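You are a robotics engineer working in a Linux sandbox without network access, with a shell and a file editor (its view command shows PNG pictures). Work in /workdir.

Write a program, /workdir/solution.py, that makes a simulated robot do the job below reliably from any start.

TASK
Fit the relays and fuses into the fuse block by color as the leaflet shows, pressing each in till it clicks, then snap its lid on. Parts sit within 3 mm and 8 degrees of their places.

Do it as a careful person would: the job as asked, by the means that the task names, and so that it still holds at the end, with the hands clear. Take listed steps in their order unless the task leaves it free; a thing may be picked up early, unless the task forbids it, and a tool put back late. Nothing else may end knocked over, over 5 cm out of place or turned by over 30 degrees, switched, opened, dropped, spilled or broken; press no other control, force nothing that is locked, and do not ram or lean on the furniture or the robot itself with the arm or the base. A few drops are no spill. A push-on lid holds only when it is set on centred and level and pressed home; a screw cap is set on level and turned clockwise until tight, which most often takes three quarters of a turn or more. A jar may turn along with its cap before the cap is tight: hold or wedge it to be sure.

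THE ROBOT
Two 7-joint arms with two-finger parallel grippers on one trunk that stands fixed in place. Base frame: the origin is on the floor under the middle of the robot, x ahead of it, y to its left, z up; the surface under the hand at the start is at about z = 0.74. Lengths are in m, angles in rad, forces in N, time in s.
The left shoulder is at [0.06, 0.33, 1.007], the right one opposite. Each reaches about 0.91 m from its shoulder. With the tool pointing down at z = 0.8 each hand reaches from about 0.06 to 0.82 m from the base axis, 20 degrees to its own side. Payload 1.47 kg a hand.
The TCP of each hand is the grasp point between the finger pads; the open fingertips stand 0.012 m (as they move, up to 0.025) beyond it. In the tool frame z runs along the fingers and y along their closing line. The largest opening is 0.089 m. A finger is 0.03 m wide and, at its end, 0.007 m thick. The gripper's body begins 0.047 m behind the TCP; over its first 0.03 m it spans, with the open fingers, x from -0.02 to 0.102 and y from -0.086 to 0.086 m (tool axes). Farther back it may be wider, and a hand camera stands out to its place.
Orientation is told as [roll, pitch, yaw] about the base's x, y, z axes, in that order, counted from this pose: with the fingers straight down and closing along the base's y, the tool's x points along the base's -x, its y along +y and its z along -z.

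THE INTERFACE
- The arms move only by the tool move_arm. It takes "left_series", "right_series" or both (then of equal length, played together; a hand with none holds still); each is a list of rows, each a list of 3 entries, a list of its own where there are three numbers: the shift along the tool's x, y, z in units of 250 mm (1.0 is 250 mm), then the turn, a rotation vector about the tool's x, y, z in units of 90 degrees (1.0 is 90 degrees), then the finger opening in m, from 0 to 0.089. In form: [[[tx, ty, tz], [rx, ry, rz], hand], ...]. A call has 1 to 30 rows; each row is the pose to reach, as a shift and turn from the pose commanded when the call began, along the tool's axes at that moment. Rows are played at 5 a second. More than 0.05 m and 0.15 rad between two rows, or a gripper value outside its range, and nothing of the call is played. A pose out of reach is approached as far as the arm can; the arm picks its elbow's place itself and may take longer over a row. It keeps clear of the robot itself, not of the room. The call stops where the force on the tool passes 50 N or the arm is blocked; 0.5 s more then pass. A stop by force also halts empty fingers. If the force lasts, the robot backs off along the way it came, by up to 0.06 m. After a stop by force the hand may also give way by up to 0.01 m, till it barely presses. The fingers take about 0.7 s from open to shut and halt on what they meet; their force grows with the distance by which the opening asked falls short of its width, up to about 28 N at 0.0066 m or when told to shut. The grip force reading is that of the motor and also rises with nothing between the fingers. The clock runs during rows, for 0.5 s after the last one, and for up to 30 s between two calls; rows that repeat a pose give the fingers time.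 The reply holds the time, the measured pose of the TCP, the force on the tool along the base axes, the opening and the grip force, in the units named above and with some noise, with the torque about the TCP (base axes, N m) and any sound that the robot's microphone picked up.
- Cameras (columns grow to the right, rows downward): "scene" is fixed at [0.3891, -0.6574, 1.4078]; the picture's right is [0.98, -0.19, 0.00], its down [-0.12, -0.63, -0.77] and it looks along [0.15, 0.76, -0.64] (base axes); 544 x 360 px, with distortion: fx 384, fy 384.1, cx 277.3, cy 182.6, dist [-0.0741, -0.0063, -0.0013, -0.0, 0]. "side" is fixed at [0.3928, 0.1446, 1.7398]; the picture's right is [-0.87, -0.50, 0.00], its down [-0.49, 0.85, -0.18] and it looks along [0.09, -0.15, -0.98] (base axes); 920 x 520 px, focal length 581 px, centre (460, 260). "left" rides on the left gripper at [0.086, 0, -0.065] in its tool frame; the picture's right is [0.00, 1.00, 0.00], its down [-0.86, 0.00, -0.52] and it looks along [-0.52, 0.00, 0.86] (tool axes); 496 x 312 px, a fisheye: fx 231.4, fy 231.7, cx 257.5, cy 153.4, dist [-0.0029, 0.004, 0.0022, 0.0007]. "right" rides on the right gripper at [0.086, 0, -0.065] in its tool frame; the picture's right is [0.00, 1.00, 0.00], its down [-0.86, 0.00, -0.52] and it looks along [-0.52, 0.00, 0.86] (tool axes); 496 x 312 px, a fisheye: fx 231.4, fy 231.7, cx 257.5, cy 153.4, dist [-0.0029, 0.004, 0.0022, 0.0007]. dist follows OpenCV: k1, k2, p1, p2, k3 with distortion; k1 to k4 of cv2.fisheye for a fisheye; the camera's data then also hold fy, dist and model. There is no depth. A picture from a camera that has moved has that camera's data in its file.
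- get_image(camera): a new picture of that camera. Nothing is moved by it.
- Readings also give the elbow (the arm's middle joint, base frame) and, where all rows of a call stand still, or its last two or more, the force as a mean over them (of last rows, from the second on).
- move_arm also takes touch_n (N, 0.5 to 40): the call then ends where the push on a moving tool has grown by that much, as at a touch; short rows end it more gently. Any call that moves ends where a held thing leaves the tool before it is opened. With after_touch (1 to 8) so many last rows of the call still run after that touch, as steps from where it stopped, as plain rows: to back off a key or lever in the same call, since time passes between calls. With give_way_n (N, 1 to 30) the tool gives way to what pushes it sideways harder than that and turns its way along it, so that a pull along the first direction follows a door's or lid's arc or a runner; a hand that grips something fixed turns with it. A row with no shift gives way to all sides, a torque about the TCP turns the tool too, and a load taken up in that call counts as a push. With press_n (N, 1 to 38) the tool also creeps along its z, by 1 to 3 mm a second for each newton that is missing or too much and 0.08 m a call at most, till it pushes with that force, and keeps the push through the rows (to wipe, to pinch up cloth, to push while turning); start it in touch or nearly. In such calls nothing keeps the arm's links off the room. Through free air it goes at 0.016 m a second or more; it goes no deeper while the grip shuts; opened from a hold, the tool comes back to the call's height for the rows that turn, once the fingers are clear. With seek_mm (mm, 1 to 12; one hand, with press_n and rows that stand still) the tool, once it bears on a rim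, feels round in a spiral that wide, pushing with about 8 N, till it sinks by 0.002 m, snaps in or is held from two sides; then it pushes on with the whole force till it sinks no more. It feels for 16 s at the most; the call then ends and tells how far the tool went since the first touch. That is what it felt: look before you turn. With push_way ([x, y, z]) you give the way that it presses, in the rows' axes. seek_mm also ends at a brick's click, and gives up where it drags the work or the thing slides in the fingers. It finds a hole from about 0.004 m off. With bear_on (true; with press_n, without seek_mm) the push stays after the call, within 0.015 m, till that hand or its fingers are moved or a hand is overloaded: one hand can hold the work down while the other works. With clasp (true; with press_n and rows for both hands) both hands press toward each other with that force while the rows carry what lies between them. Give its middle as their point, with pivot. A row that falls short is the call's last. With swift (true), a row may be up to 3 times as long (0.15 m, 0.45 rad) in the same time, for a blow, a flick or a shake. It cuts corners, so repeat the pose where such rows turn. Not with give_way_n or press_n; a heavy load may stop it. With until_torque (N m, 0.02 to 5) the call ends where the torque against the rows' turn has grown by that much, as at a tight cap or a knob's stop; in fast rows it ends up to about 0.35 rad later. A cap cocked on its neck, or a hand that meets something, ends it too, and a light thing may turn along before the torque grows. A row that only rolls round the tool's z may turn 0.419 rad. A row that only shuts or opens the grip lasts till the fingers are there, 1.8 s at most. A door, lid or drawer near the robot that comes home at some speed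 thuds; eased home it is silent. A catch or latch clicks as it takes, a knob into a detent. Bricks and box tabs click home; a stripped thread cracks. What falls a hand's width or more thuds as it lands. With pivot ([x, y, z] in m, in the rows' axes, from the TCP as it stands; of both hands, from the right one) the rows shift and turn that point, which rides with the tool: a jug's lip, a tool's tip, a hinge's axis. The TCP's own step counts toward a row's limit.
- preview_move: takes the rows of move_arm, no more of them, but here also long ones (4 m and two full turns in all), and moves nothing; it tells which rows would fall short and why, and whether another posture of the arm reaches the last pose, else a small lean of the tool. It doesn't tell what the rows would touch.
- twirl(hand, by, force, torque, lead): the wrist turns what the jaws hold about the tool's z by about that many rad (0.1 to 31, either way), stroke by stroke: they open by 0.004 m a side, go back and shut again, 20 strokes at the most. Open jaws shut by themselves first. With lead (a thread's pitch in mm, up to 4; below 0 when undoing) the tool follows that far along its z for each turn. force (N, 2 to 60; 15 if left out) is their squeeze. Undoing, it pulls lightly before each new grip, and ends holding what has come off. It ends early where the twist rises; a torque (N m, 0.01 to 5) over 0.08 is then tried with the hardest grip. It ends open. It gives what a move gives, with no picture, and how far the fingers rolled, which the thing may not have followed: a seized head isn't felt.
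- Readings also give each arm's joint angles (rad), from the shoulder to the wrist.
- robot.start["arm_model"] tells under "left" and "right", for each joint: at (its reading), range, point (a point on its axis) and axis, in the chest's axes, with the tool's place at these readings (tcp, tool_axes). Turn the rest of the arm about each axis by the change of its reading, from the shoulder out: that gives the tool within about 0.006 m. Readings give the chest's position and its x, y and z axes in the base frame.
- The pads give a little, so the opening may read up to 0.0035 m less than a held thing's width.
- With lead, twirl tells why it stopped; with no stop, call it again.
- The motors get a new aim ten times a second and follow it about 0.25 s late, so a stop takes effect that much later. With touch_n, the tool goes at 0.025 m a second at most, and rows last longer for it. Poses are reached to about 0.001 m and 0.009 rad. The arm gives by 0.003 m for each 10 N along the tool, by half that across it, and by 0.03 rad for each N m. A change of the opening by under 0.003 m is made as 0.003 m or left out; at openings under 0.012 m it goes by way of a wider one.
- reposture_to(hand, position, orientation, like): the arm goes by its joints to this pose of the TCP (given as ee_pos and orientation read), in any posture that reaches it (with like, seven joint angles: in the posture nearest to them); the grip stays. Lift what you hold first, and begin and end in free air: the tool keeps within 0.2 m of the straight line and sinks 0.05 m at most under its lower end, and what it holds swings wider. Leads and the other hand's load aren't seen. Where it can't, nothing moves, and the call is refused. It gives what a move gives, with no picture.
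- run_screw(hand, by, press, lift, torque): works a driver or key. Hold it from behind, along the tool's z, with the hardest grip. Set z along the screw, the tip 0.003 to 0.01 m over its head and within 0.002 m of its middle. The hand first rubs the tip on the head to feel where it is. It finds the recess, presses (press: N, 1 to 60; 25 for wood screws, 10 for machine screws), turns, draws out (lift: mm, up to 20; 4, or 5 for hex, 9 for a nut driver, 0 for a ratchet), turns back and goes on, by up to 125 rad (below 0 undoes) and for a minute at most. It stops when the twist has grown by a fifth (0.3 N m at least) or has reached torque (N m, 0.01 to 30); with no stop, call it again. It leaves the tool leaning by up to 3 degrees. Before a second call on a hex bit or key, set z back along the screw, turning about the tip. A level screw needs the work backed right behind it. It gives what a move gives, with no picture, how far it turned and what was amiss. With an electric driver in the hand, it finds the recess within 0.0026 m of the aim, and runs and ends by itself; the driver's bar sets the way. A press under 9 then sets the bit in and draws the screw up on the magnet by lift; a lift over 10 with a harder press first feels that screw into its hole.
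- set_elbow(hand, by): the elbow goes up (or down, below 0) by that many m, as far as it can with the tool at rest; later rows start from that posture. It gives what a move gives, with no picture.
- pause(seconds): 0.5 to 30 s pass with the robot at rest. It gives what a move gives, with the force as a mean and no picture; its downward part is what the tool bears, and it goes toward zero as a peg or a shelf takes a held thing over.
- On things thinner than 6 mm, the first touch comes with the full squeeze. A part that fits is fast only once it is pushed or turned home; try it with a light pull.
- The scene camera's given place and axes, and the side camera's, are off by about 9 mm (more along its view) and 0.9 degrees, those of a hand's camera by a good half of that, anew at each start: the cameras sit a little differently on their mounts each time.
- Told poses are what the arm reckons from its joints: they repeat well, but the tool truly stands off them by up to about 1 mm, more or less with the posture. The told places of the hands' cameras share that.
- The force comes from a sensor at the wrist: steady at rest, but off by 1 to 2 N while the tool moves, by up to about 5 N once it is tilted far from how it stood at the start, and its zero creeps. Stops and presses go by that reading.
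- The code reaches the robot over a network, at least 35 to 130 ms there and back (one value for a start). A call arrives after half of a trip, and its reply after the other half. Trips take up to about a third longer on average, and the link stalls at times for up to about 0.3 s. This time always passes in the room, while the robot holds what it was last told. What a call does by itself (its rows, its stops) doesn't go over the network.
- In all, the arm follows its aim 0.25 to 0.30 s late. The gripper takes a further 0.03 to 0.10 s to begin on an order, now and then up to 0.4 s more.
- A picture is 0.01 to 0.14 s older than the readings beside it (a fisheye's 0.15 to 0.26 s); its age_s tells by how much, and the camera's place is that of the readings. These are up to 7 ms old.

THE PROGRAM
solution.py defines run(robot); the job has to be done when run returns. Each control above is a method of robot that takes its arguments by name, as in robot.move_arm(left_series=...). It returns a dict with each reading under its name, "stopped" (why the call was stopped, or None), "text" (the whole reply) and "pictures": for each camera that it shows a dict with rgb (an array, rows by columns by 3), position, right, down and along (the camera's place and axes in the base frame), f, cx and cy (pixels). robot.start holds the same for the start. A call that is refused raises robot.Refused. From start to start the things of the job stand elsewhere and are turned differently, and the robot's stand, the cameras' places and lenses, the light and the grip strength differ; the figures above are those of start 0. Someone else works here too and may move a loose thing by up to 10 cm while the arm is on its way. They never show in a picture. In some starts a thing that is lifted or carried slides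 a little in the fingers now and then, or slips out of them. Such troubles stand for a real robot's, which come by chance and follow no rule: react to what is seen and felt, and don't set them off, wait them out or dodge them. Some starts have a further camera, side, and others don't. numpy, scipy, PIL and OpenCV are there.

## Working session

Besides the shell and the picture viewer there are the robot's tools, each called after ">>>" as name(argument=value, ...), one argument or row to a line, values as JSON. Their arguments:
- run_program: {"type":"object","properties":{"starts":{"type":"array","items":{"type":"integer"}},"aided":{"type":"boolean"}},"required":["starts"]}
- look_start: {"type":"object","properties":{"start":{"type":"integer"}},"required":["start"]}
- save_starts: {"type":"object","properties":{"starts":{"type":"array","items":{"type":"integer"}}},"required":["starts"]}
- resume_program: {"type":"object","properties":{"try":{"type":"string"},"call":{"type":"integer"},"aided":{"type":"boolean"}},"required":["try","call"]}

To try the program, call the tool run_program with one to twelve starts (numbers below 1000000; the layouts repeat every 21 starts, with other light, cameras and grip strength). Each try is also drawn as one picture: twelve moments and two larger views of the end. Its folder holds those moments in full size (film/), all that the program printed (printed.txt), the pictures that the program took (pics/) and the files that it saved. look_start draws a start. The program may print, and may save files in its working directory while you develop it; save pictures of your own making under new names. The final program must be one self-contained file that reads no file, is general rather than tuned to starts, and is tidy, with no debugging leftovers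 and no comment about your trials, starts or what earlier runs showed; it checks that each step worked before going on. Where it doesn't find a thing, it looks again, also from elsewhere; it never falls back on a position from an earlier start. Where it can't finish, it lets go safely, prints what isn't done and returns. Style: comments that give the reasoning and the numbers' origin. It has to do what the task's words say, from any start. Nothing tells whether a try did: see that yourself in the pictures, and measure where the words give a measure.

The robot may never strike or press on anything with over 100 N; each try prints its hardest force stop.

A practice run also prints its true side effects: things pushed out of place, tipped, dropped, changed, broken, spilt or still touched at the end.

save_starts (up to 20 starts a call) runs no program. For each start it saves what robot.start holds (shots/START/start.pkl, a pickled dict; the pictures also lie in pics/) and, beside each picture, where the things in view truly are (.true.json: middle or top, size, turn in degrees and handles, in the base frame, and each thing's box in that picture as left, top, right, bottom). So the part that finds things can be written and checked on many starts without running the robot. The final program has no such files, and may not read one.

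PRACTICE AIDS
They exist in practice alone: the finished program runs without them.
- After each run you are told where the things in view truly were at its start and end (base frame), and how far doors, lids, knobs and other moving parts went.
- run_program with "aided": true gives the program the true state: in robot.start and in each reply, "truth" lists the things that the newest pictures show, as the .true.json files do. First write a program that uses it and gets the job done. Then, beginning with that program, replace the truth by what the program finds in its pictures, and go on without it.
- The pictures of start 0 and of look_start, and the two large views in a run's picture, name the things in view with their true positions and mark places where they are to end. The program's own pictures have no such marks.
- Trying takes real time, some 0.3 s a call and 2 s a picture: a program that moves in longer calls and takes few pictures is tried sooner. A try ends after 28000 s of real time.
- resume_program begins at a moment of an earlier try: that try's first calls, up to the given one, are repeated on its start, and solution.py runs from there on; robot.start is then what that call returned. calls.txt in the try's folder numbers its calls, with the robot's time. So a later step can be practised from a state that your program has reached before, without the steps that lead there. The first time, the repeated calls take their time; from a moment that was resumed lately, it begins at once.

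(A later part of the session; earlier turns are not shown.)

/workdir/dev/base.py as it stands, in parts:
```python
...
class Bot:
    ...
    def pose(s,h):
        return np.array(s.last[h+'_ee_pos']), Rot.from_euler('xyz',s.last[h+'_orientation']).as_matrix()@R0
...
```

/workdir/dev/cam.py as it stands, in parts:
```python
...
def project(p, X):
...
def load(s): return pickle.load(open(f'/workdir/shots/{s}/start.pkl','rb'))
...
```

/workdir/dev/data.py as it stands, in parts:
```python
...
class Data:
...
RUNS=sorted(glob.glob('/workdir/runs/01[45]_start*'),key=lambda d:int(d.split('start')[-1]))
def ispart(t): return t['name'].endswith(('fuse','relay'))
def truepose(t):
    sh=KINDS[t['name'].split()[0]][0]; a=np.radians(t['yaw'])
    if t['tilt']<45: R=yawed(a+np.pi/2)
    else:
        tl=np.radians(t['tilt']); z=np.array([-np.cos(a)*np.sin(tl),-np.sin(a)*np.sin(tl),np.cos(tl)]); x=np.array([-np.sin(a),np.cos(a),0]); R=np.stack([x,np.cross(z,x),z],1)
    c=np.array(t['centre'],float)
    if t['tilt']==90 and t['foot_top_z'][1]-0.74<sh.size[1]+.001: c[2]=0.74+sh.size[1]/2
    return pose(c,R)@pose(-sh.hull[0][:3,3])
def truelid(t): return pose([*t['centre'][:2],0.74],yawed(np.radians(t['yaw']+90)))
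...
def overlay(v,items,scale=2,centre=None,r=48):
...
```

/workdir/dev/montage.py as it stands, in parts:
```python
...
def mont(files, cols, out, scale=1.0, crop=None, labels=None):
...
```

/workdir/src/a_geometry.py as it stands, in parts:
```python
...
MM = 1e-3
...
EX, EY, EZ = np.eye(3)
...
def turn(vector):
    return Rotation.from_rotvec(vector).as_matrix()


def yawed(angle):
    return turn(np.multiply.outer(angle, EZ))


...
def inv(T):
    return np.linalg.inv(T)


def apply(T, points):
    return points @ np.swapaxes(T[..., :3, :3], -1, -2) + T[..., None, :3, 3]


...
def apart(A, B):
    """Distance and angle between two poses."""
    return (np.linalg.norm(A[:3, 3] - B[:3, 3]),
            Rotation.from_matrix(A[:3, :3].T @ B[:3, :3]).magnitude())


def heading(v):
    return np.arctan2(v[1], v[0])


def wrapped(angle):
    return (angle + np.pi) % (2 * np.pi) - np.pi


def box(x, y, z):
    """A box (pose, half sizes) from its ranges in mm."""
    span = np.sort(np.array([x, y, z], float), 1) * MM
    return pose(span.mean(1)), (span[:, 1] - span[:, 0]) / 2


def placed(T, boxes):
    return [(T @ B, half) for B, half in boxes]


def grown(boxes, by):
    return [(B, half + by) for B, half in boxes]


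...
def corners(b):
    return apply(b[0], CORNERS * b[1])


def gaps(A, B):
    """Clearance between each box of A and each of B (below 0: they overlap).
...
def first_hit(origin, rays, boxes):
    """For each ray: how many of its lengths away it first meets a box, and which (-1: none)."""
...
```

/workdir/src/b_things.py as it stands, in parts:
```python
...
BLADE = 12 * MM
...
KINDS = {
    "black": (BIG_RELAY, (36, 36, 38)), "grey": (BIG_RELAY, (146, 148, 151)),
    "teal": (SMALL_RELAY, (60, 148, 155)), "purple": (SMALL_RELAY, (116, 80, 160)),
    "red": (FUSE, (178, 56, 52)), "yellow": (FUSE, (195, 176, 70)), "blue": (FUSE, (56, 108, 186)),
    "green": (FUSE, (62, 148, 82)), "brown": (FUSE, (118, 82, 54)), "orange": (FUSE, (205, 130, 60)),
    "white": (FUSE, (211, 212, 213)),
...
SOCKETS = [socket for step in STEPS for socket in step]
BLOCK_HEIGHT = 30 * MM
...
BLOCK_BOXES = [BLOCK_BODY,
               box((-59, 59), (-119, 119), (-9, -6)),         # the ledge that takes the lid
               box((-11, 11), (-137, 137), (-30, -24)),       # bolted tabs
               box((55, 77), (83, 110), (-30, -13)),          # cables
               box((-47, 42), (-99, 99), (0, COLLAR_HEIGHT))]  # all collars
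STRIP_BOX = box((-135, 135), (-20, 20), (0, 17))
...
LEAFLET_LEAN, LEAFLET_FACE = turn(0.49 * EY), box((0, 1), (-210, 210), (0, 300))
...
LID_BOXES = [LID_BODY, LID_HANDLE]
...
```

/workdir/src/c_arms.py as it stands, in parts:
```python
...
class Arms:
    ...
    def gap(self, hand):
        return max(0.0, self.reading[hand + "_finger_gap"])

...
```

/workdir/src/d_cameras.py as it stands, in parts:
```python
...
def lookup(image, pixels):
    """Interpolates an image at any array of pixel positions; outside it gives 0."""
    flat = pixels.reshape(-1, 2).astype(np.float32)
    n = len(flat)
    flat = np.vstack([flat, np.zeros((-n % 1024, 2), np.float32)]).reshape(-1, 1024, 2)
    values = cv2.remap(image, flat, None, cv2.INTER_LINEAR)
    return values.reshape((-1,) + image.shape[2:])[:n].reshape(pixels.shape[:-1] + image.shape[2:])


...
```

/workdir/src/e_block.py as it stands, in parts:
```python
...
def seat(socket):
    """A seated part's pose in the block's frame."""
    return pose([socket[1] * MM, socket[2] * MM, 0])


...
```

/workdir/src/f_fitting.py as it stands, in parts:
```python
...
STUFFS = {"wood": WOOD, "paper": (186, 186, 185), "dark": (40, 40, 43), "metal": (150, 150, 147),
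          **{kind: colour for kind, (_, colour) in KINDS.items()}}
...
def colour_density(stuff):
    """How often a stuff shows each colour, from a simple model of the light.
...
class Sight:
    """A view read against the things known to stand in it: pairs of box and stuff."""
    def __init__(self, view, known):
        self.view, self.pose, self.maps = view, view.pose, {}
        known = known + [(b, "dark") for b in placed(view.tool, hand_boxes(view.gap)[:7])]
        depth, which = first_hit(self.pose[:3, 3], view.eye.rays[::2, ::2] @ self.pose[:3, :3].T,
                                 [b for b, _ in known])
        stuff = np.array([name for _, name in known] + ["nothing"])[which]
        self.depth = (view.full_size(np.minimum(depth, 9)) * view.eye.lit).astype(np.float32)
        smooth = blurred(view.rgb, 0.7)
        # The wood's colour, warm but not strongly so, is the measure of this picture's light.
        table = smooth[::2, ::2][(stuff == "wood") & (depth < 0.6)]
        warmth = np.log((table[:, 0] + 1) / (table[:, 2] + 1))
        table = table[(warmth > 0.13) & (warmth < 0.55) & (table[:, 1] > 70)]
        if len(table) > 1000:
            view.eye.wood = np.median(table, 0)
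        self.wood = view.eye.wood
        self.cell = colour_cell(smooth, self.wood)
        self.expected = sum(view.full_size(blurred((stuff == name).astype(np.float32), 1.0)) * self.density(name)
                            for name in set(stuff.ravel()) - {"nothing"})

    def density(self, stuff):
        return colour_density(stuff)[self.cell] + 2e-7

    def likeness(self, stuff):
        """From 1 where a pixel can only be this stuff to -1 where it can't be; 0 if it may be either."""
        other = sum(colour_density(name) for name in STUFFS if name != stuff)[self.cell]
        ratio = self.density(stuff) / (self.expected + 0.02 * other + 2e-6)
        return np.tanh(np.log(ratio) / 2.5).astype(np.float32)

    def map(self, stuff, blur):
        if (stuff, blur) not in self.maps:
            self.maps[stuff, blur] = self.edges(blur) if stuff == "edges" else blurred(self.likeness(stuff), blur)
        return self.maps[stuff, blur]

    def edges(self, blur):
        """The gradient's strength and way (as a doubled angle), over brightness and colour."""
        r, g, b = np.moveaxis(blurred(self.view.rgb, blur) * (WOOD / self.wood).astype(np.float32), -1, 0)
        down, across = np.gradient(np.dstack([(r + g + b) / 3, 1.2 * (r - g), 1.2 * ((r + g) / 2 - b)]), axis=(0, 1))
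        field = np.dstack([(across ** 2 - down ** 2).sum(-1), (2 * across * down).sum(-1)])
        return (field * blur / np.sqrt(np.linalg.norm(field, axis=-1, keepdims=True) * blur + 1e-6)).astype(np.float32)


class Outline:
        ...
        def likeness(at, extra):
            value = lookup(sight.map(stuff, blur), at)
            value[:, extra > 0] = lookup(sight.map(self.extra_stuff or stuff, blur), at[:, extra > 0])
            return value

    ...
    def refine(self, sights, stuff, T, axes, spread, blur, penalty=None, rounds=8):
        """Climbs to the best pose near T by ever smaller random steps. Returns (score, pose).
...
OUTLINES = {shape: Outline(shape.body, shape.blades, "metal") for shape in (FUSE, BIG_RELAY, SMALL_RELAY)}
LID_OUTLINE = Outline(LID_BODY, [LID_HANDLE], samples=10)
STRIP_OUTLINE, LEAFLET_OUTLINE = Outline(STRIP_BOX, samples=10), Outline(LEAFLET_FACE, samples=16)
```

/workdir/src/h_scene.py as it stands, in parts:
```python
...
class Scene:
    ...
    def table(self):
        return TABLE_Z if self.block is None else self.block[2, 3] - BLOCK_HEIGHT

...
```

```bash
cd /workdir && cat > src/g_search.py <<'E'


# ---------------------------------------------------------------- searching the table

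CELL = 4 * MM
# A part's axes when it lies flat, lies on its narrow side, stands on its blades or on its head.
FLAT, ON_EDGE, UPRIGHT, HEAD_DOWN = turn(np.pi / 2 * np.array([EX, EY, 0 * EX, 2 * EX]))


class Part:
    def __init__(self, kind, T, score):
        self.kind, self.shape, self.pose, self.score = kind, KINDS[kind][0], T, score

    @property
    def centre(self):
        return (self.pose @ self.shape.body[0])[:3, 3]

    @property
    def boxes(self):
        return placed(self.pose, self.shape.boxes)


def clearest(sights, point, count):
    worth = np.array([sight.locate(point[None])[1][0] for sight in sights])
    return [sights[k] for k in np.argsort(-worth)[:count] if worth[k] > 0]


def plan(sights, stuffs, points):
    """For each stuff, its mean likeness at the points over all sights that show them."""
    total, weight = 0, 0.05
    for sight in sights:
        at, worth = sight.locate(points)
        total = total + worth * np.array([lookup(sight.likeness(stuff), at) for stuff in stuffs])
        weight = weight + worth
    return total / weight


def search_box(sights, stuff, outline, grid):
    """The best place and turn for a large box on the table. Returns (score, pose)."""
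    half = outline.body[1]
    seen = plan(sights, [stuff], grid + 2 * half[2] * EZ)[0].astype(np.float32)
    n = int(np.hypot(*half[:2]) / CELL) + 6
    offsets = np.stack(np.meshgrid(*[np.arange(-n, n + 1) * CELL] * 2, indexing="ij"), -1)
    best = (-np.inf, None)
    for angle in np.radians(np.arange(0, 180, 3)):
        outside = (np.abs(offsets @ yawed(angle)[:2, :2]) - half[:2]).max(-1)
        top, around = outside < 0, (outside > 0) & (outside < 4 * CELL)
        match = cv2.filter2D(seen, -1, top / top.sum() - around / around.sum(), borderType=cv2.BORDER_REPLICATE)
        if match.max() > best[0]:
            best = (match.max(), pose(grid[np.unravel_index(match.argmax(), match.shape)], yawed(angle)))
    return refine_box(clearest(sights, best[1][:3, 3] + 2 * half[2] * EZ, 8), stuff, outline, best[1])


def refine_box(sights, stuff, outline, T):
    if not sights:
        return 0.0, T
    for blur, spread in ((2.5, 4 * MM), (1.0, 1 * MM)):
        score, T = outline.refine(sights, stuff, T, np.eye(3), [spread, spread, 0, 0, 0, 8 * spread], blur)
    return score, T


def search_leaflet(sights, grid):
    """It stands somewhere behind the block and faces the robot. Returns (score, pose)."""
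    feet = grid[len(grid) // 2::5, ::5].reshape(-1, 3)
    sights = sorted(sights, key=lambda sight: -sight.pose[0, 2] - sight.pose[0, 3])[:8]
    poses = pose(feet, LEAFLET_LEAN)
    scores = np.concatenate([LEAFLET_OUTLINE.score(sights, "paper", some, 5.0) for some in np.array_split(poses, 8)])
    T = poses[scores.argmax()]
    for blur, spread in ((5.0, 10 * MM), (2.5, 3 * MM)):
        score, T = LEAFLET_OUTLINE.refine(sights, "paper", T, np.eye(3), [spread, spread, 0, 0, 0, 3 * spread], blur)
    return score, T


def resting(shape, point, supports, reach, steps):
    """The poses in which a part may rest about a point, and how unusual each is.

    supports: pairs of box and stuff. The strips have slots that take the blades.
    """
    stances = [(FLAT, shape.size[1] / 2, 0), (ON_EDGE, shape.size[0] / 2, 0.05),
               (UPRIGHT, shape.size[2] / 2 + BLADE, 0.08), (HEAD_DOWN, shape.size[2] / 2, 0.08)]
    above, spots = np.r_[point[:2], 2.0], np.linspace(-reach, reach, steps)
    poses, odd = [], []
    for k, (b, stuff) in enumerate(supports):
        height = 2.0 - first_hit(above, -EZ[None], grown([b], reach * np.array([1, 1, 0])))[0][0]
        if np.isfinite(height):
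            slots = [(UPRIGHT, shape.size[2] / 2, -0.05)] if stuff == "paper" else []
            for R, rise, rare in stances + slots:
                for angle in np.radians(np.arange(0, 180 if R[2, 2] ** 2 > 0.5 else 360, 15)):
                    centres = [(point[0] + x, point[1] + y, height + rise) for x in spots for y in spots]
                    poses.append(pose(centres, yawed(angle) @ R) @ inv(shape.body[0]))
                    odd += [rare + (0.05 if k else 0)] * len(centres)
    return np.concatenate(poses), np.array(odd)


def fit_part(sights, kind, point, supports, reach=6 * MM):
    """The part of this kind that best explains the sights near the point."""
    shape = KINDS[kind][0]
    outline = OUTLINES[shape]
    poses, odd = resting(shape, point, supports, reach, 4)
    scores = outline.score(sights[:4], kind, poses, 2.5) - odd
    best = Part(kind, poses[0], -1.0)
    for _ in range(4):
        k = scores.argmax()
        score, T = outline.refine(sights, kind, poses[k], np.eye(3), [2 * MM, 2 * MM, 0, 0, 0, 0.1], 1.0, rounds=5)
        if score - odd[k] > best.score:
            best = Part(kind, T, score - odd[k])
        alike = np.linalg.norm(poses[:, :3] - poses[k, :3], axis=1)
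        scores[(alike[:, :3].max(1) < 0.6) & (np.abs(poses[:, 2, 3] - poses[k, 2, 3]) < 1 * MM)] = -np.inf
    return leaning(sights, best)


def leaning(sights, part):
    """Parts may lean on a tab or on each other: all six freedoms, if that is clearly better."""
    outline = OUTLINES[part.shape]
    level, T = outline.refine(sights, part.kind, part.pose, np.eye(3), [0.5 * MM, 0.5 * MM, 0, 0, 0, 0.03], 1.0)
    score, free = level, T
    for blur, size in ((2.0, 1.0), (1.0, 0.4)):
        score, free = outline.refine(sights, part.kind, free, np.eye(3), size * np.repeat([2 * MM, 0.15], 3), blur)
    sound = corners(placed(free, [part.shape.body])[0])[:, 2].min() > corners(part.boxes[0])[:, 2].min() - 2 * MM
    if sound and score > level + 0.03:
        return Part(part.kind, free, score - 0.03)
    return Part(part.kind, T, min(level, part.score + 0.02))


def search_parts(sights, kinds, grid, allowed, supports):
    """Candidates for each kind, from the peaks of its colour at five heights, best first."""
    heights = np.array([6, 15, 26, 38, 55]) * MM
    layers = plan(sights, kinds, grid + heights[:, None, None, None] * EZ)
    found = []
    for kind, layer in zip(kinds, layers):
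        layer = gaussian_filter(layer, (0, 1.3, 1.3))
        best = np.where(allowed, layer.max(0), -1)
        for _ in range(5):
            i, j = np.unravel_index(best.argmax(), best.shape)
            point = grid[i, j] + heights[layer[:, i, j].argmax()] * EZ
            near = clearest(sights, point + 0.01 * EZ, 6)
            if best[i, j] < -0.3 or not near:
                break
            found.append(fit_part(near, kind, point, supports))
            found[-1].peak = best[i, j]
            best[np.linalg.norm(grid - grid[i, j], axis=-1) < 0.022] = -1
        for sight in sights:
            sight.forget(kind)
    return sorted(found, key=lambda part: -part.score)


def bare_wood(sights, grid):
    """Where the table top shows in at least two sights."""
    count = 0
    for sight in sights:
        at, worth = sight.locate(grid)
        count = count + ((worth > 0.05) & (lookup(sight.map("wood", 1.0), at) > -0.3))
    return count >= 2
E
python - <<'E'
import re
p='/workdir/src/f_fitting.py'; s=open(p).read()
s=s.replace('''    def density(self, stuff):
        return''','''    def locate(self, points):
        """The pixels of points, and what the view of each is worth: most if near and steep, 0 if hidden."""
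        at, rays = self.view.project(points), self.pose[:3, 3] - points
        distance = np.linalg.norm(rays, axis=-1)
        clear = lookup(self.depth, at) > distance - 4 * MM
        return at, clear * np.maximum(rays[..., 2], 0) / distance * (0.25 / np.maximum(distance, 0.1)) ** 2

    def density(self, stuff):
        return''')
s=s.replace('''        other = sum(colour_density(name) for name in STUFFS if name != stuff)[self.cell]
        ratio = self.density(stuff) / (self.expected + 0.02 * other + 2e-6)
''','''        own = self.density(stuff)
        ratio = own / (self.expected + 0.02 * np.maximum(self.any - own, 0) + 2e-6)
''')
s=s.replace('''        self.expected = sum(''','''        self.any = sum(colour_density(name) for name in STUFFS)[self.cell]
        self.expected = sum(''')
s=s.replace('''    def edges(self, blur):''','''    def forget(self, stuff):
        self.maps = {key: value for key, value in self.maps.items() if key[0] != stuff}

    def edges(self, blur):''')
open(p,'w').write(s)
E
cat > /tmp/t.py <<'E'
import sys; sys.path.insert(0,'/workdir/dev')
from data import *
ims=[]
for d in RUNS:
    D=Data(d); t0=time.time()
    views=D.calib+D.survey
    K=[(b,'wood') for b in placed(D.block,[box((-900,900),(-900,900),(-60,-30))])]+[(b,'dark') for b in placed(D.block,BLOCK_BOXES[:3])]
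    S=[Sight(v,K) for v in views]
    grid=apply(D.block,np.stack(np.meshgrid(np.arange(-.38,.42,CELL),np.arange(-.55,.55,CELL),-.03,indexing='ij'),-1)[:,:,0])
    t1=time.time()
    bare=bare_wood(S,grid); ims.append(cv2.cvtColor((bare*255).astype(np.uint8)[::-1,::-1],8))
    sc,L=search_box(S,'dark',LID_OUTLINE,grid); t2=time.time()
    tl=[truelid(t) for t in D.things if t['name']=='fuse block lid'][0]
    out='%s lid %.2f %s %.1f'%(D.name,sc,np.round((L-tl)[:2,3]*1e3,1),np.degrees(wrapped(2*(heading(L[:,0])-heading(tl[:,0])))/2))
    sc,F=search_leaflet(S,grid); t3=time.time()
    t=[t for t in D.things if 'leaflet' in t['name']][0]; tf=pose([*t['centre'][:2],.74],yawed(np.radians(t['yaw']+90)))@pose(-.0965*EX,LEAFLET_LEAN)
    out+=' leaf %.2f %s %.1f'%(sc,np.round((F-tf)[:2,3]*1e3,1),np.degrees(heading(F[:,1])-heading(tf[:,1])))
    K+=[(b,'dark') for b in placed(L,LID_BOXES)]+[(placed(F,[LEAFLET_FACE])[0],'paper')]
    for k in range(2):
        S=[Sight(v,K) for v in views]
        sc,T=search_box(S,'paper',STRIP_OUTLINE,grid); K.append((placed(T,[STRIP_BOX])[0],'paper'))
        out+=' strip %.2f %s'%(sc,np.round((inv(D.block)@T)[:2,3]*1e3,1))
    print(out,'t %.1f %.1f %.1f %.1f'%(t1-t0,t2-t1,t3-t2,time.time()-t3),flush=True)
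mont(ims,5,'/workdir/view/a.png',labels=[d.split('start')[-1] for d in RUNS])
E
python /tmp/t.py
```

```text
Traceback (most recent call last):
  File "/tmp/t.py", line 15, in <module>
    sc,F=search_leaflet(S,grid); t3=time.time()
         ~~~~~~~~~~~~~~^^^^^^^^
  File "/workdir/src/g_search.py", line 67, in search_leaflet
    scores = np.concatenate([LEAFLET_OUTLINE.score(sights, "paper", some, 5.0) for some in np.array_split(poses, 8)])
                             ~~~~~~~~~~~~~~~~~~~~~^^^^^^^^^^^^^^^^^^^^^^^^^^^^
  File "/workdir/src/f_fitting.py", line 167, in score
    return np.mean([self.evidence(sight, stuff, poses, blur) for sight in sights], 0)
                    ~~~~~~~~~~~~~^^^^^^^^^^^^^^^^^^^^^^^^^^^
  File "/workdir/src/f_fitting.py", line 148, in evidence
    region = (clear * np.maximum((rays * self.areas).sum(-1), 0) * likeness(at, self.extra)).sum(1)
                                                                   ~~~~~~~~^^^^^^^^^^^^^^^^
  File "/workdir/src/f_fitting.py", line 143, in likeness
    value[:, extra > 0] = lookup(sight.map(self.extra_stuff or stuff, blur), at[:, extra > 0])
                          ~~~~~~^^^^^^^^^^^^^^^^^^^^^^^^^^^^^^^^^^^^^^^^^^^^^^^^^^^^^^^^^^^^^^
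  File "/workdir/src/d_cameras.py", line 18, in lookup
    values = cv2.remap(image, flat, None, cv2.INTER_LINEAR)
cv2.error: OpenCV(4.12.0) /io/opencv/modules/imgproc/src/imgwarp.cpp:1703: error: (-215:Assertion failed) !_map1.empty() in function 'remap'
```

```bash
cd /workdir && sed -i 's/flat = np.vstack(\[flat, np.zeros((-n % 1024, 2), np.float32)\])/flat = np.vstack([flat, np.zeros((1024 - n % 1024, 2), np.float32)])/' src/d_cameras.py && time python /tmp/t.py
```

```text
1 lid 0.69 [ 0.7 -1.2] -0.1 leaf 0.15 [ 1.5 -1.3] -0.2 strip 0.86 [  53.4 -205.1] strip 0.87 [ 53.5 204.4] t 1.6 1.2 1.5 5.2
2 lid 0.67 [0.8 0.5] -0.1 leaf 0.15 [ 2.2 -0.9] -0.0 strip 0.86 [  53.5 -205. ] strip 0.89 [ 53.9 203.8] t 1.3 1.2 1.4 5.0
4 lid 0.70 [0.2 0.5] 0.2 leaf 0.17 [3.1 0.9] 0.0 strip 0.89 [  53.5 -205.2] strip 0.93 [ 52.9 204.3] t 1.3 1.1 1.4 5.2
5 lid 0.68 [-0.1 -1. ] 0.2 leaf 0.22 [2.5 0.9] -0.5 strip 0.93 [ 53.2 204.5] strip 0.73 [  53.5 -204.9] t 1.4 1.3 1.5 5.2
6 lid 0.69 [0.3 0.3] -0.1 leaf 0.16 [ 1.8 -0.7] 0.3 strip 0.85 [  53.8 -204.6] strip 0.83 [ 52.8 203.8] t 1.3 1.1 1.4 5.0
7 lid 0.57 [ 2.2 -1.5] 0.5 leaf 0.21 [ 4.6 -0.9] -0.1 strip 0.79 [  53.5 -205.6] strip 0.89 [ 52.4 204.8] t 1.2 1.1 1.5 5.0
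8 lid 0.74 [-0.3 -0.8] 0.2 leaf 0.23 [2.7 0.7] 0.0 strip 0.84 [  53.1 -205.3] strip 0.83 [ 53. 204.] t 1.2 1.2 1.5 5.3
9 lid 0.72 [ 0.1 -0.9] -0.2 leaf 0.17 [ 1.8 -0.2] -0.5 strip 0.92 [  53.5 -204.5] strip 0.89 [ 53.  204.3] t 1.3 1.1 1.3 5.1
13 lid 0.68 [0.6 0.1] -0.0 leaf 0.18 [ 2.5 -0.3] 0.1 strip 0.85 [  53.6 -204.7] strip 0.75 [ 54.4 203.7] t 1.3 1.2 1.4 5.0
14 lid 0.64 [0.2 0.5] -0.1 leaf 0.20 [ 1.2 -0.1] 0.3 strip 0.92 [ 53.5 204.4] strip 0.74 [  53.4 -204.9] t 1.3 1.2 1.5 5.2
16 lid 0.62 [45.5 13.6] 0.5 leaf 0.16 [5.6 1.4] -0.7 strip 0.77 [  53.4 -205.4] strip 0.89 [ 53.1 204.9] t 1.2 1.2 1.5 5.4
17 lid 0.70 [1.1 1.2] -0.4 leaf 0.17 [2.8 1. ] -0.1 strip 0.85 [  53.5 -204.5] strip 0.74 [ 53.5 203.5] t 1.4 1.2 1.5 5.8
18 lid 0.67 [ 0.1 -0. ] -0.3 leaf 0.18 [2.1 0.5] -0.0 strip 0.86 [ 53.9 204.2] strip 0.75 [  53.3 -204. ] t 1.4 1.3 1.5 5.1
19 lid 0.74 [0.9 0.2] -0.4 leaf 0.20 [ 3.7 -0.1] -0.1 strip 0.88 [  53.2 -205.1] strip 0.86 [ 53.  204.7] t 1.3 1.2 1.5 5.1
20 lid 0.66 [ 0.9 -0. ] 0.3 leaf 0.17 [0.7 0.3] -0.1 strip 0.89 [ 53.  205.4] strip 0.82 [  53.6 -204.8] t 1.3 1.2 1.5 5.4
real	2m20.954s
user	2m20.349s
sys	0m0.601s
```

View /workdir/view/a.png

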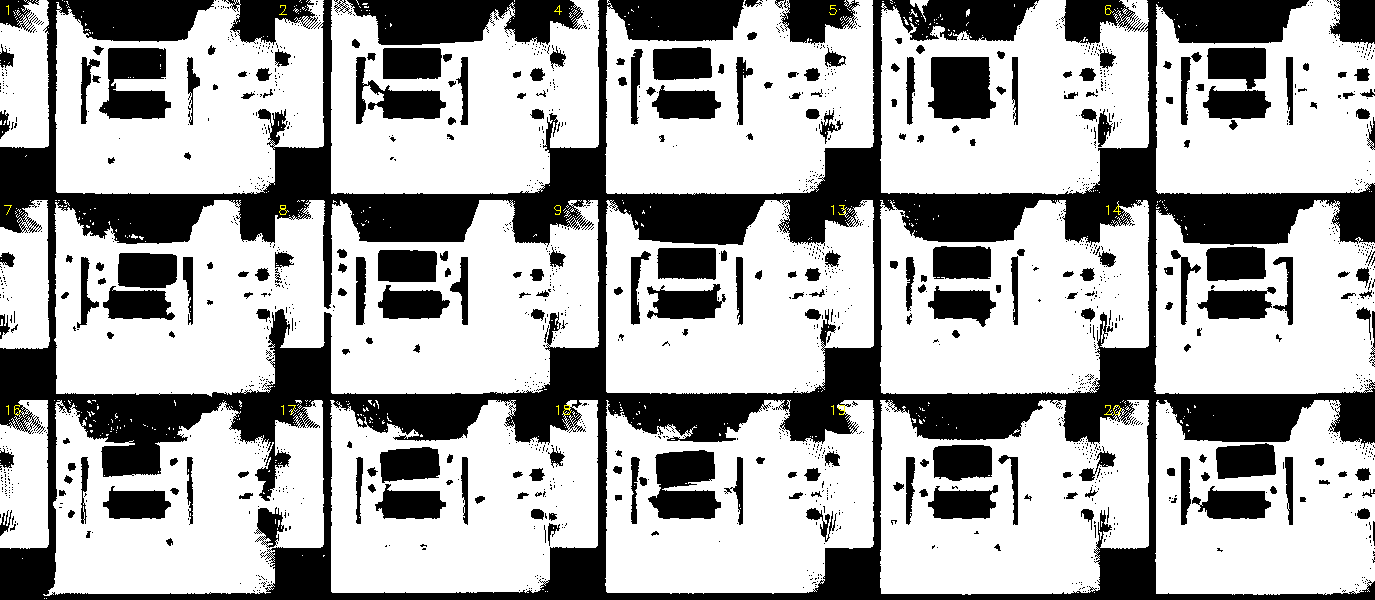

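```bash
cd /workdir && python - <<'E'
p='/workdir/src/g_search.py'; s=open(p).read()
i=s.index('def bare_wood')
s=s[:i]+'''def bare_wood(sights, grid):
    """Where the table top shows: in a good share of the sights, since tall things hide it in some."""
    share, weight = 0, 0.02
    for sight in sights:
        at, worth = sight.locate(grid)
        share, weight = share + worth * (lookup(sight.map("wood", 1.0), at) > -0.35), weight + worth
        sight.forget("wood")
    return share / weight > 0.3


def footprint(boxes, grid):
    mask = np.zeros(grid.shape[:2], np.uint8)
    axes = np.stack([grid[1, 0] - grid[0, 0], grid[0, 1] - grid[0, 0]]) / CELL ** 2
    for b in boxes:
        cells = np.round((corners(b) - grid[0, 0]) @ axes[::-1].T).astype(np.int32)
        cv2.fillConvexPoly(mask, cv2.convexHull(cells), 1)
    return mask > 0


def table_top(bare):
    """The largest stretch of wood with all that stands on it; the next table begins after a gap."""
    _, labels, stats, _ = cv2.connectedComponentsWithStats(cv2.erode(bare.astype(np.uint8), np.ones((5, 5))))
    wood = cv2.dilate((labels == 1 + stats[1:, cv2.CC_STAT_AREA].argmax()).astype(np.uint8), np.ones((5, 5)))
    return cv2.fillConvexPoly(wood, cv2.convexHull(cv2.findNonZero(wood)), 1) > 0


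def blobs(mask, grid):
    """Boxes round the patches of a mask. Small things nearby are taken to be up to 45 mm tall."""
    count, labels = cv2.connectedComponents(cv2.morphologyEx(mask.astype(np.uint8), cv2.MORPH_OPEN, np.ones((2, 2))))
    boxes = []
    for k in range(1, count):
        points = grid[labels == k]
        (x, y), size, angle = cv2.minAreaRect(points[:, :2].astype(np.float32))
        if len(points) >= 8 and max(size) < 0.14:
            boxes.append((pose([x, y, points[0, 2]], yawed(np.radians(angle))), np.r_[np.array(size) / 2 + CELL, 0.045]))
    return boxes


class Table:
    """Where everything stands, as last seen."""

    def __init__(self, block):
        self.block, self.lid, self.leaflet = block, None, None
        self.strips, self.parts, self.seated, self.clutter = [], [], [], []
        self.grid = apply(block, np.stack(np.meshgrid(
            np.arange(-0.38, 0.42, CELL), np.arange(-0.55, 0.55, CELL), -BLOCK_HEIGHT, indexing="ij"), -1)[:, :, 0])
        self.top = self.bare = np.ones(self.grid.shape[:2], bool)

    @property
    def height(self):
        return self.block[2, 3] - BLOCK_HEIGHT

    def supports(self):
        """What a part can rest on, the table first: pairs of box and stuff."""
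        dark = placed(self.block, BLOCK_BOXES[:3]) + ([] if self.lid is None else placed(self.lid, LID_BOXES))
        return ([(placed(self.block, [box((-900, 900), (-900, 900), (-60, -30))])[0], "wood")]
                + [(b, "dark") for b in dark] + [(placed(T, [STRIP_BOX])[0], "paper") for T in self.strips])

    def seated_parts(self):
        return [Part(socket[0], self.block @ seat(socket), 1.0) for socket in self.seated]

    def known(self, but=None):
        leaflet = [] if self.leaflet is None else placed(self.leaflet, [LEAFLET_FACE])
        return (self.supports() + [(b, "paper") for b in leaflet]
                + [(part.boxes[0], part.kind) for part in self.parts + self.seated_parts() if part is not but])

    def sights(self, views, but=None):
        known = self.known(but)
        return [Sight(view, known) for view in views]

    def missing(self):
        """The kinds of the parts that are neither seated nor known to lie somewhere."""
        kinds = [socket[0] for socket in SOCKETS if socket not in self.seated]
        for part in self.parts:
            kinds.remove(part.kind)
        return kinds

    def find_lid(self, views):
        self.lid = None
        score, T = search_box(self.sights(views), "dark", LID_OUTLINE, self.grid)
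        self.lid = T if score > 0.3 else None

    def find_parts(self, views):
        """Where two kinds claim one spot (brown and orange, grey and white), the better fit has it."""
        if not self.missing():
            return
        allowed = cv2.dilate(self.top.astype(np.uint8), np.ones((3, 3))) > 0
        for part in search_parts(self.sights(views), sorted(set(self.missing())), self.grid, allowed, self.supports()):
            self.log.append(part)
            taken = [other.boxes[0] for other in self.parts + self.seated_parts()] + [b for b, _ in self.supports()]
            if part.kind in self.missing() and part.score > 0.2 and gaps(part.boxes[:1], taken).min() > -4 * MM:
                self.parts.append(part)

    def map(self, views):
        self.find_lid(views)
        score, T = search_leaflet(self.sights(views), self.grid)
        self.leaflet = T if score > 0.07 else None
        for _ in range(2):
            score, T = search_box(self.sights(views), "paper", STRIP_OUTLINE, self.grid)
            if score > 0.4:
                self.strips.append(T)
        self.bare = bare_wood(self.sights(views), self.grid)
        self.top = table_top(self.bare)
        self.find_parts(views)
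        explained = placed(self.block, BLOCK_BOXES) + [b for b, _ in self.known()[1:]] + [
            placed(part.pose, [part.shape.hull])[0] for part in self.parts]
        self.clutter = blobs(self.top & ~self.bare & ~footprint(grown(explained, 0.02), self.grid), self.grid)
'''
open(p,'w').write(s)
E
cat > /workdir/dev/t_search.py <<'E'
import sys; sys.path.insert(0,'/workdir/dev')
from data import *
from multiprocessing import Pool
cv2.setNumThreads(1)
def err(part,TP):
    c=[t for t in TP if t['name'].split()[0]==part.kind]
    t=min(c,key=lambda t:np.linalg.norm(t['centre']-part.centre)); T=truepose(t)
    e=np.linalg.norm((T@part.shape.body[0])[:3,3]-part.centre)*1e3
    a=min(apart(T@pose(R=yawed(k*np.pi)),part.pose)[1] for k in(0,1))
    return e,np.degrees(a)
def job(d):
    D=Data(d); t0=time.time(); T=Table(D.block); T.log=[]
    T.map(D.calib+D.survey); TP=[t for t in D.things if ispart(t)]
    out='%s t=%.0f missing %s minscore %.2f'%(D.name,time.time()-t0,T.missing(),min(p.score for p in T.parts))
    E=[err(p,TP) for p in T.parts]
    out+=' med %.1f %.1f '%tuple(np.median(E,0))
    out+=' '.join('%s(%.2f %.1f %.0f)'%(p.kind,p.score,*e) for p,e in zip(T.parts,E) if e[0]>2 or e[1]>6 or p.score<.35)
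    out+=' | false: '+' '.join('%s %.2f/%.1f'%(p.kind,p.score,p.peak) for p in T.log if p not in T.parts and p.score>.15 and min(np.linalg.norm(t['centre']-p.centre) for t in TP)>.02)
    out+=' | minpeak %.2f'%min(p.peak for p in T.parts)
    print(out,flush=True)
    im=cv2.cvtColor((T.bare*128+T.top*127).astype(np.uint8),8); im[footprint(T.clutter,T.grid)]//=np.uint8([3,3,1])
    pickle.dump((T.block,T.lid,T.leaflet,T.strips,[(p.kind,p.pose,p.score) for p in T.parts],T.clutter,T.top,T.bare),open(f'/tmp/table{D.name}.pkl','wb'))
    return im[::-1,::-1].copy()
if __name__=='__main__':
    R=[d for d in RUNS if len(sys.argv)<2 or d.split('start')[-1] in sys.argv[1:]]
    mont(Pool(2).map(job,R,1),5,'/workdir/view/a.png',labels=[d.split('start')[-1] for d in R])
E
export OMP_NUM_THREADS=1 OPENBLAS_NUM_THREADS=1; time python dev/t_search.py
```

```text
1 t=45 missing [] minscore 0.37 med 1.3 1.4 green(1.26 12.2 156) orange(0.88 2.9 26) black(0.39 537.2 127) black(0.37 333.2 143) | false: white 0.65/0.7 white 0.65/0.7 white 0.63/0.8 white 0.62/0.8 brown 0.45/0.8 grey 0.41/0.7 grey 0.41/0.7 grey 0.41/0.7 grey 0.41/0.8 brown 0.35/0.8 black 0.34/0.9 orange 0.33/0.1 black 0.33/0.9 brown 0.32/0.8 orange 0.32/0.2 yellow 0.31/0.3 yellow 0.29/0.3 brown 0.29/0.7 orange 0.29/0.2 orange 0.28/0.2 | minpeak 0.01
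2 t=48 missing [] minscore 0.37 med 0.8 0.8 brown(0.49 652.2 24) black(0.41 521.4 104) black(0.37 525.3 0) | false: white 0.65/0.7 white 0.55/0.7 grey 0.45/0.8 grey 0.43/0.8 white 0.40/0.7 brown 0.37/0.8 grey 0.37/0.8 orange 0.36/0.3 grey 0.36/0.8 black 0.36/0.9 black 0.35/0.9 brown 0.35/0.8 brown 0.35/0.9 orange 0.31/0.4 white 0.31/0.7 orange 0.29/0.3 brown 0.29/0.8 orange 0.28/0.2 yellow 0.22/0.2 black 0.21/0.9 | minpeak 0.67
5 t=41 missing [] minscore 0.39 med 0.9 0.6 grey(0.52 329.4 77) black(0.42 291.4 150) black(0.39 429.1 85) | false: white 0.65/0.8 white 0.64/0.8 white 0.57/0.8 brown 0.51/0.8 grey 0.46/0.8 grey 0.45/0.8 grey 0.43/0.8 orange 0.42/0.3 brown 0.40/0.8 orange 0.38/0.4 black 0.38/0.9 white 0.37/0.8 brown 0.37/0.8 orange 0.36/0.4 orange 0.36/0.4 grey 0.34/0.8 black 0.34/0.9 brown 0.28/0.9 yellow 0.23/0.2 yellow 0.22/0.2 | minpeak 0.71
4 t=45 missing [] minscore 0.40 med 0.7 0.6 green(0.93 8.9 100) black(0.40 597.3 151) black(0.40 258.7 147) | false: white 0.62/0.8 white 0.62/0.8 grey 0.48/0.8 white 0.47/0.7 grey 0.47/0.8 brown 0.44/0.8 grey 0.43/0.8 white 0.42/0.7 brown 0.40/0.8 brown 0.36/0.8 black 0.34/0.9 orange 0.34/0.2 black 0.33/0.9 orange 0.32/0.3 orange 0.31/0.3 brown 0.30/0.7 orange 0.30/0.3 grey 0.29/0.8 yellow 0.21/0.2 yellow 0.21/0.2 yellow 0.16/0.3 teal 0.16/0.1 blue 0.16/0.0 | minpeak 0.28
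6 t=40 missing [] minscore 0.41 med 0.6 0.6 grey(0.49 352.9 134) black(0.43 706.7 20) black(0.41 365.5 25) | false: white 0.67/0.8 white 0.67/0.8 brown 0.63/0.8 white 0.58/0.8 brown 0.47/0.8 grey 0.43/0.8 orange 0.41/0.3 orange 0.41/0.2 brown 0.40/0.8 white 0.38/0.7 grey 0.38/0.8 brown 0.37/0.7 grey 0.37/0.8 orange 0.34/0.4 black 0.31/0.9 orange 0.31/0.3 yellow 0.24/0.3 grey 0.22/0.8 black 0.20/0.9 | minpeak 0.64
7 t=49 missing [] minscore 0.37 med 1.8 1.3 green(1.09 2.3 1) purple(0.91 2.3 0) brown(0.82 4.4 31) grey(0.44 356.1 90) black(0.38 259.7 165) black(0.37 247.7 110) | false: white 0.60/0.7 white 0.57/0.7 white 0.55/0.7 grey 0.44/0.7 grey 0.44/0.8 grey 0.42/0.8 brown 0.41/0.8 grey 0.39/0.8 brown 0.38/0.8 white 0.38/0.7 brown 0.36/0.9 brown 0.35/0.8 black 0.34/0.9 orange 0.33/0.3 black 0.33/0.9 orange 0.32/0.2 orange 0.32/0.2 orange 0.32/0.4 black 0.30/0.9 yellow 0.25/0.2 yellow 0.22/0.2 yellow 0.19/0.2 | minpeak 0.77
8 t=51 missing [] minscore 0.34 med 0.8 1.1 yellow(1.22 9.5 95) grey(0.52 335.3 105) black(0.35 187.9 115) black(0.34 190.3 78) | false: white 0.65/0.8 white 0.62/0.8 white 0.55/0.8 grey 0.52/0.8 grey 0.50/0.8 brown 0.49/0.9 white 0.48/0.8 grey 0.44/0.8 brown 0.43/0.8 brown 0.42/0.8 brown 0.42/0.8 teal 0.38/0.2 black 0.34/0.9 black 0.32/0.9 black 0.30/0.9 orange 0.24/0.3 orange 0.24/0.2 yellow 0.23/0.1 orange 0.23/0.2 yellow 0.22/0.2 yellow 0.21/0.2 blue 0.18/0.2 | minpeak 0.65
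9 t=50 missing [] minscore 0.41 med 0.9 0.9 grey(0.68 3.5 28) white(0.62 458.4 90) black(0.43 370.4 83) black(0.41 397.1 84) | false: white 0.62/0.7 white 0.60/0.8 white 0.58/0.7 grey 0.47/0.8 grey 0.46/0.8 white 0.45/0.7 brown 0.44/0.9 grey 0.41/0.8 brown 0.37/0.9 brown 0.37/0.9 orange 0.35/0.3 orange 0.33/0.3 grey 0.33/0.8 black 0.30/0.9 orange 0.27/0.2 yellow 0.26/0.3 brown 0.21/0.8 blue 0.16/0.0 black 0.15/0.9 | minpeak 0.67
13 t=49 missing [] minscore 0.39 med 0.9 0.8 orange(1.32 1.1 7) black(0.40 309.3 115) black(0.39 289.7 31) | false: white 0.56/0.8 white 0.56/0.7 white 0.56/0.7 white 0.53/0.8 grey 0.46/0.8 grey 0.43/0.8 brown 0.43/0.8 brown 0.42/0.7 brown 0.41/0.9 grey 0.37/0.8 brown 0.37/0.9 grey 0.36/0.8 black 0.31/0.9 black 0.31/0.9 orange 0.30/0.1 orange 0.30/0.3 yellow 0.29/0.3 orange 0.29/0.3 yellow 0.28/0.3 orange 0.28/0.1 yellow 0.26/0.4 | minpeak 0.56
14 t=50 missing [] minscore 0.38 med 0.8 0.7 green(0.98 6.4 73) black(0.40 346.7 15) black(0.38 253.1 3) | false: white 0.66/0.8 white 0.64/0.8 white 0.62/0.8 white 0.58/0.8 brown 0.48/0.8 brown 0.43/0.8 grey 0.41/0.8 grey 0.41/0.8 grey 0.37/0.8 grey 0.35/0.8 brown 0.34/0.8 brown 0.33/0.8 black 0.31/0.9 black 0.30/0.9 black 0.29/0.9 orange 0.28/0.3 orange 0.28/0.3 yellow 0.22/0.2 yellow 0.21/0.2 teal 0.17/0.0 | minpeak 0.75
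16 t=47 missing [] minscore 0.39 med 0.8 0.4 black(0.40 301.0 159) black(0.39 217.3 149) | false: white 0.74/0.8 white 0.69/0.8 white 0.63/0.8 white 0.54/0.8 grey 0.43/0.8 grey 0.42/0.8 brown 0.42/0.8 brown 0.42/0.9 brown 0.40/0.9 yellow 0.38/0.3 grey 0.37/0.8 black 0.37/0.9 black 0.36/0.9 grey 0.36/0.7 brown 0.34/0.8 black 0.32/0.9 orange 0.31/0.3 | minpeak 0.66
17 t=50 missing [] minscore 0.40 med 2.0 0.6 orange(1.32 2.0 1) yellow(1.12 13.0 152) brown(0.94 2.0 1) black(0.40 314.9 107) black(0.40 346.0 119) | false: white 0.56/0.7 white 0.54/0.8 grey 0.48/0.8 grey 0.48/0.8 white 0.45/0.7 brown 0.43/0.8 white 0.43/0.6 grey 0.39/0.8 black 0.39/0.9 brown 0.37/0.9 orange 0.36/0.3 grey 0.36/0.8 brown 0.33/0.9 orange 0.31/0.3 orange 0.29/0.2 brown 0.29/0.9 yellow 0.25/0.2 black 0.25/0.9 yellow 0.24/0.2 yellow 0.22/0.3 | minpeak 0.49
18 t=50 missing [] minscore 0.39 med 0.8 1.0 yellow(1.08 12.6 157) black(0.44 412.5 116) black(0.40 221.7 128) grey(0.39 367.3 107) | false: white 0.70/0.8 brown 0.67/0.8 white 0.64/0.8 white 0.62/0.8 white 0.57/0.8 black 0.39/0.9 grey 0.39/0.8 grey 0.38/0.8 brown 0.38/0.8 grey 0.37/0.7 brown 0.37/0.8 brown 0.37/0.9 yellow 0.36/0.3 black 0.32/0.9 grey 0.29/0.7 yellow 0.26/0.3 yellow 0.26/0.3 orange 0.24/0.1 orange 0.24/0.1 orange 0.20/0.1 | minpeak 0.45
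19 t=46 missing [] minscore 0.35 med 0.8 0.6 black(0.37 204.0 48) black(0.35 300.3 125) | false: white 0.63/0.7 white 0.58/0.7 white 0.47/0.7 grey 0.47/0.7 grey 0.47/0.8 green 0.45/0.0 grey 0.43/0.7 grey 0.41/0.8 brown 0.40/0.8 brown 0.36/0.9 orange 0.36/0.3 brown 0.36/0.8 orange 0.34/0.3 orange 0.33/0.4 black 0.32/0.9 black 0.32/0.9 black 0.32/0.9 brown 0.30/0.8 orange 0.30/0.3 white 0.27/0.7 yellow 0.21/0.2 yellow 0.19/0.2 | minpeak 0.43
20 t=49 missing ['black'] minscore 0.43 med 1.3 0.5 yellow(1.16 11.6 160) brown(0.58 566.9 119) grey(0.50 334.1 76) black(0.43 388.0 177) | false: white 0.68/0.8 white 0.64/0.8 white 0.62/0.7 white 0.49/0.7 brown 0.48/0.8 grey 0.46/0.8 brown 0.46/0.8 grey 0.45/0.8 brown 0.44/0.8 black 0.42/0.9 grey 0.42/0.8 black 0.41/0.9 blue 0.41/0.1 teal 0.39/0.1 black 0.34/0.9 orange 0.34/0.3 orange 0.32/0.3 orange 0.24/0.2 yellow 0.23/0.1 yellow 0.22/0.3 yellow 0.22/0.2 grey 0.21/0.8 | minpeak 0.78
real	6m17.146s
user	11m46.360s
sys	0m2.924s
```

```bash
cd /workdir && cat > /tmp/t.py <<'E'
import sys; sys.path.insert(0,'/workdir/dev')
from data import *
ims=[];lab=[]
for s,k in((1,'green'),(4,'green'),(14,'green'),(17,'yellow'),(8,'yellow'),(1,'orange'),(7,'brown'),(9,'grey')):
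    D=Data([d for d in RUNS if d.endswith('start%d'%s)][0]); P=pickle.load(open(f'/tmp/table{s}.pkl','rb'))[4]
    T=[p for p in P if p[0]==k][0][1]
    for h,t,vs in D.close:
        if t['name'].startswith(k):
            print(s,t)
            for v in vs:
                ims.append(overlay(v,[(placed(T,KINDS[k][0].boxes),(255,0,255))],2.5,np.array(t['centre']),44)); lab.append(f'{s} {k}')
mont(ims,6,'/workdir/view/b.png',labels=lab)
E
python /tmp/t.py
```

```text
1 {'name': 'green fuse', 'centre': [0.524, 0.164, 0.748], 'size': [0.009, 0.029, 0.034], 'yaw': 151.0, 'tilt': 103, 'foot_top_z': [0.74, 0.756]}
4 {'name': 'green fuse', 'centre': [0.544, 0.16, 0.751], 'size': [0.009, 0.029, 0.034], 'yaw': 99.0, 'tilt': 90, 'foot_top_z': [0.747, 0.756]}
14 {'name': 'green fuse', 'centre': [0.589, 0.222, 0.749], 'size': [0.009, 0.029, 0.034], 'yaw': 112.0, 'tilt': 85, 'foot_top_z': [0.739, 0.758]}
17 {'name': 'yellow fuse', 'centre': [0.529, 0.117, 0.749], 'size': [0.009, 0.029, 0.034], 'yaw': 101.0, 'tilt': 105, 'foot_top_z': [0.74, 0.757]}
8 {'name': 'yellow fuse', 'centre': [0.568, 0.193, 0.744], 'size': [0.009, 0.029, 0.034], 'yaw': 123.0, 'tilt': 90, 'foot_top_z': [0.74, 0.749]}
1 {'name': 'orange fuse', 'centre': [0.613, 0.127, 0.744], 'size': [0.009, 0.029, 0.034], 'yaw': -62.0, 'tilt': 90, 'foot_top_z': [0.74, 0.749]}
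7 {'name': 'brown fuse', 'centre': [0.503, 0.124, 0.744], 'size': [0.009, 0.029, 0.034], 'yaw': -13.0, 'tilt': 90, 'foot_top_z': [0.74, 0.749]}
9 {'name': 'grey relay', 'centre': [0.565, -0.164, 0.754], 'size': [0.028, 0.028, 0.037], 'yaw': -147.0, 'tilt': 90, 'foot_top_z': [0.74, 0.768]}
```

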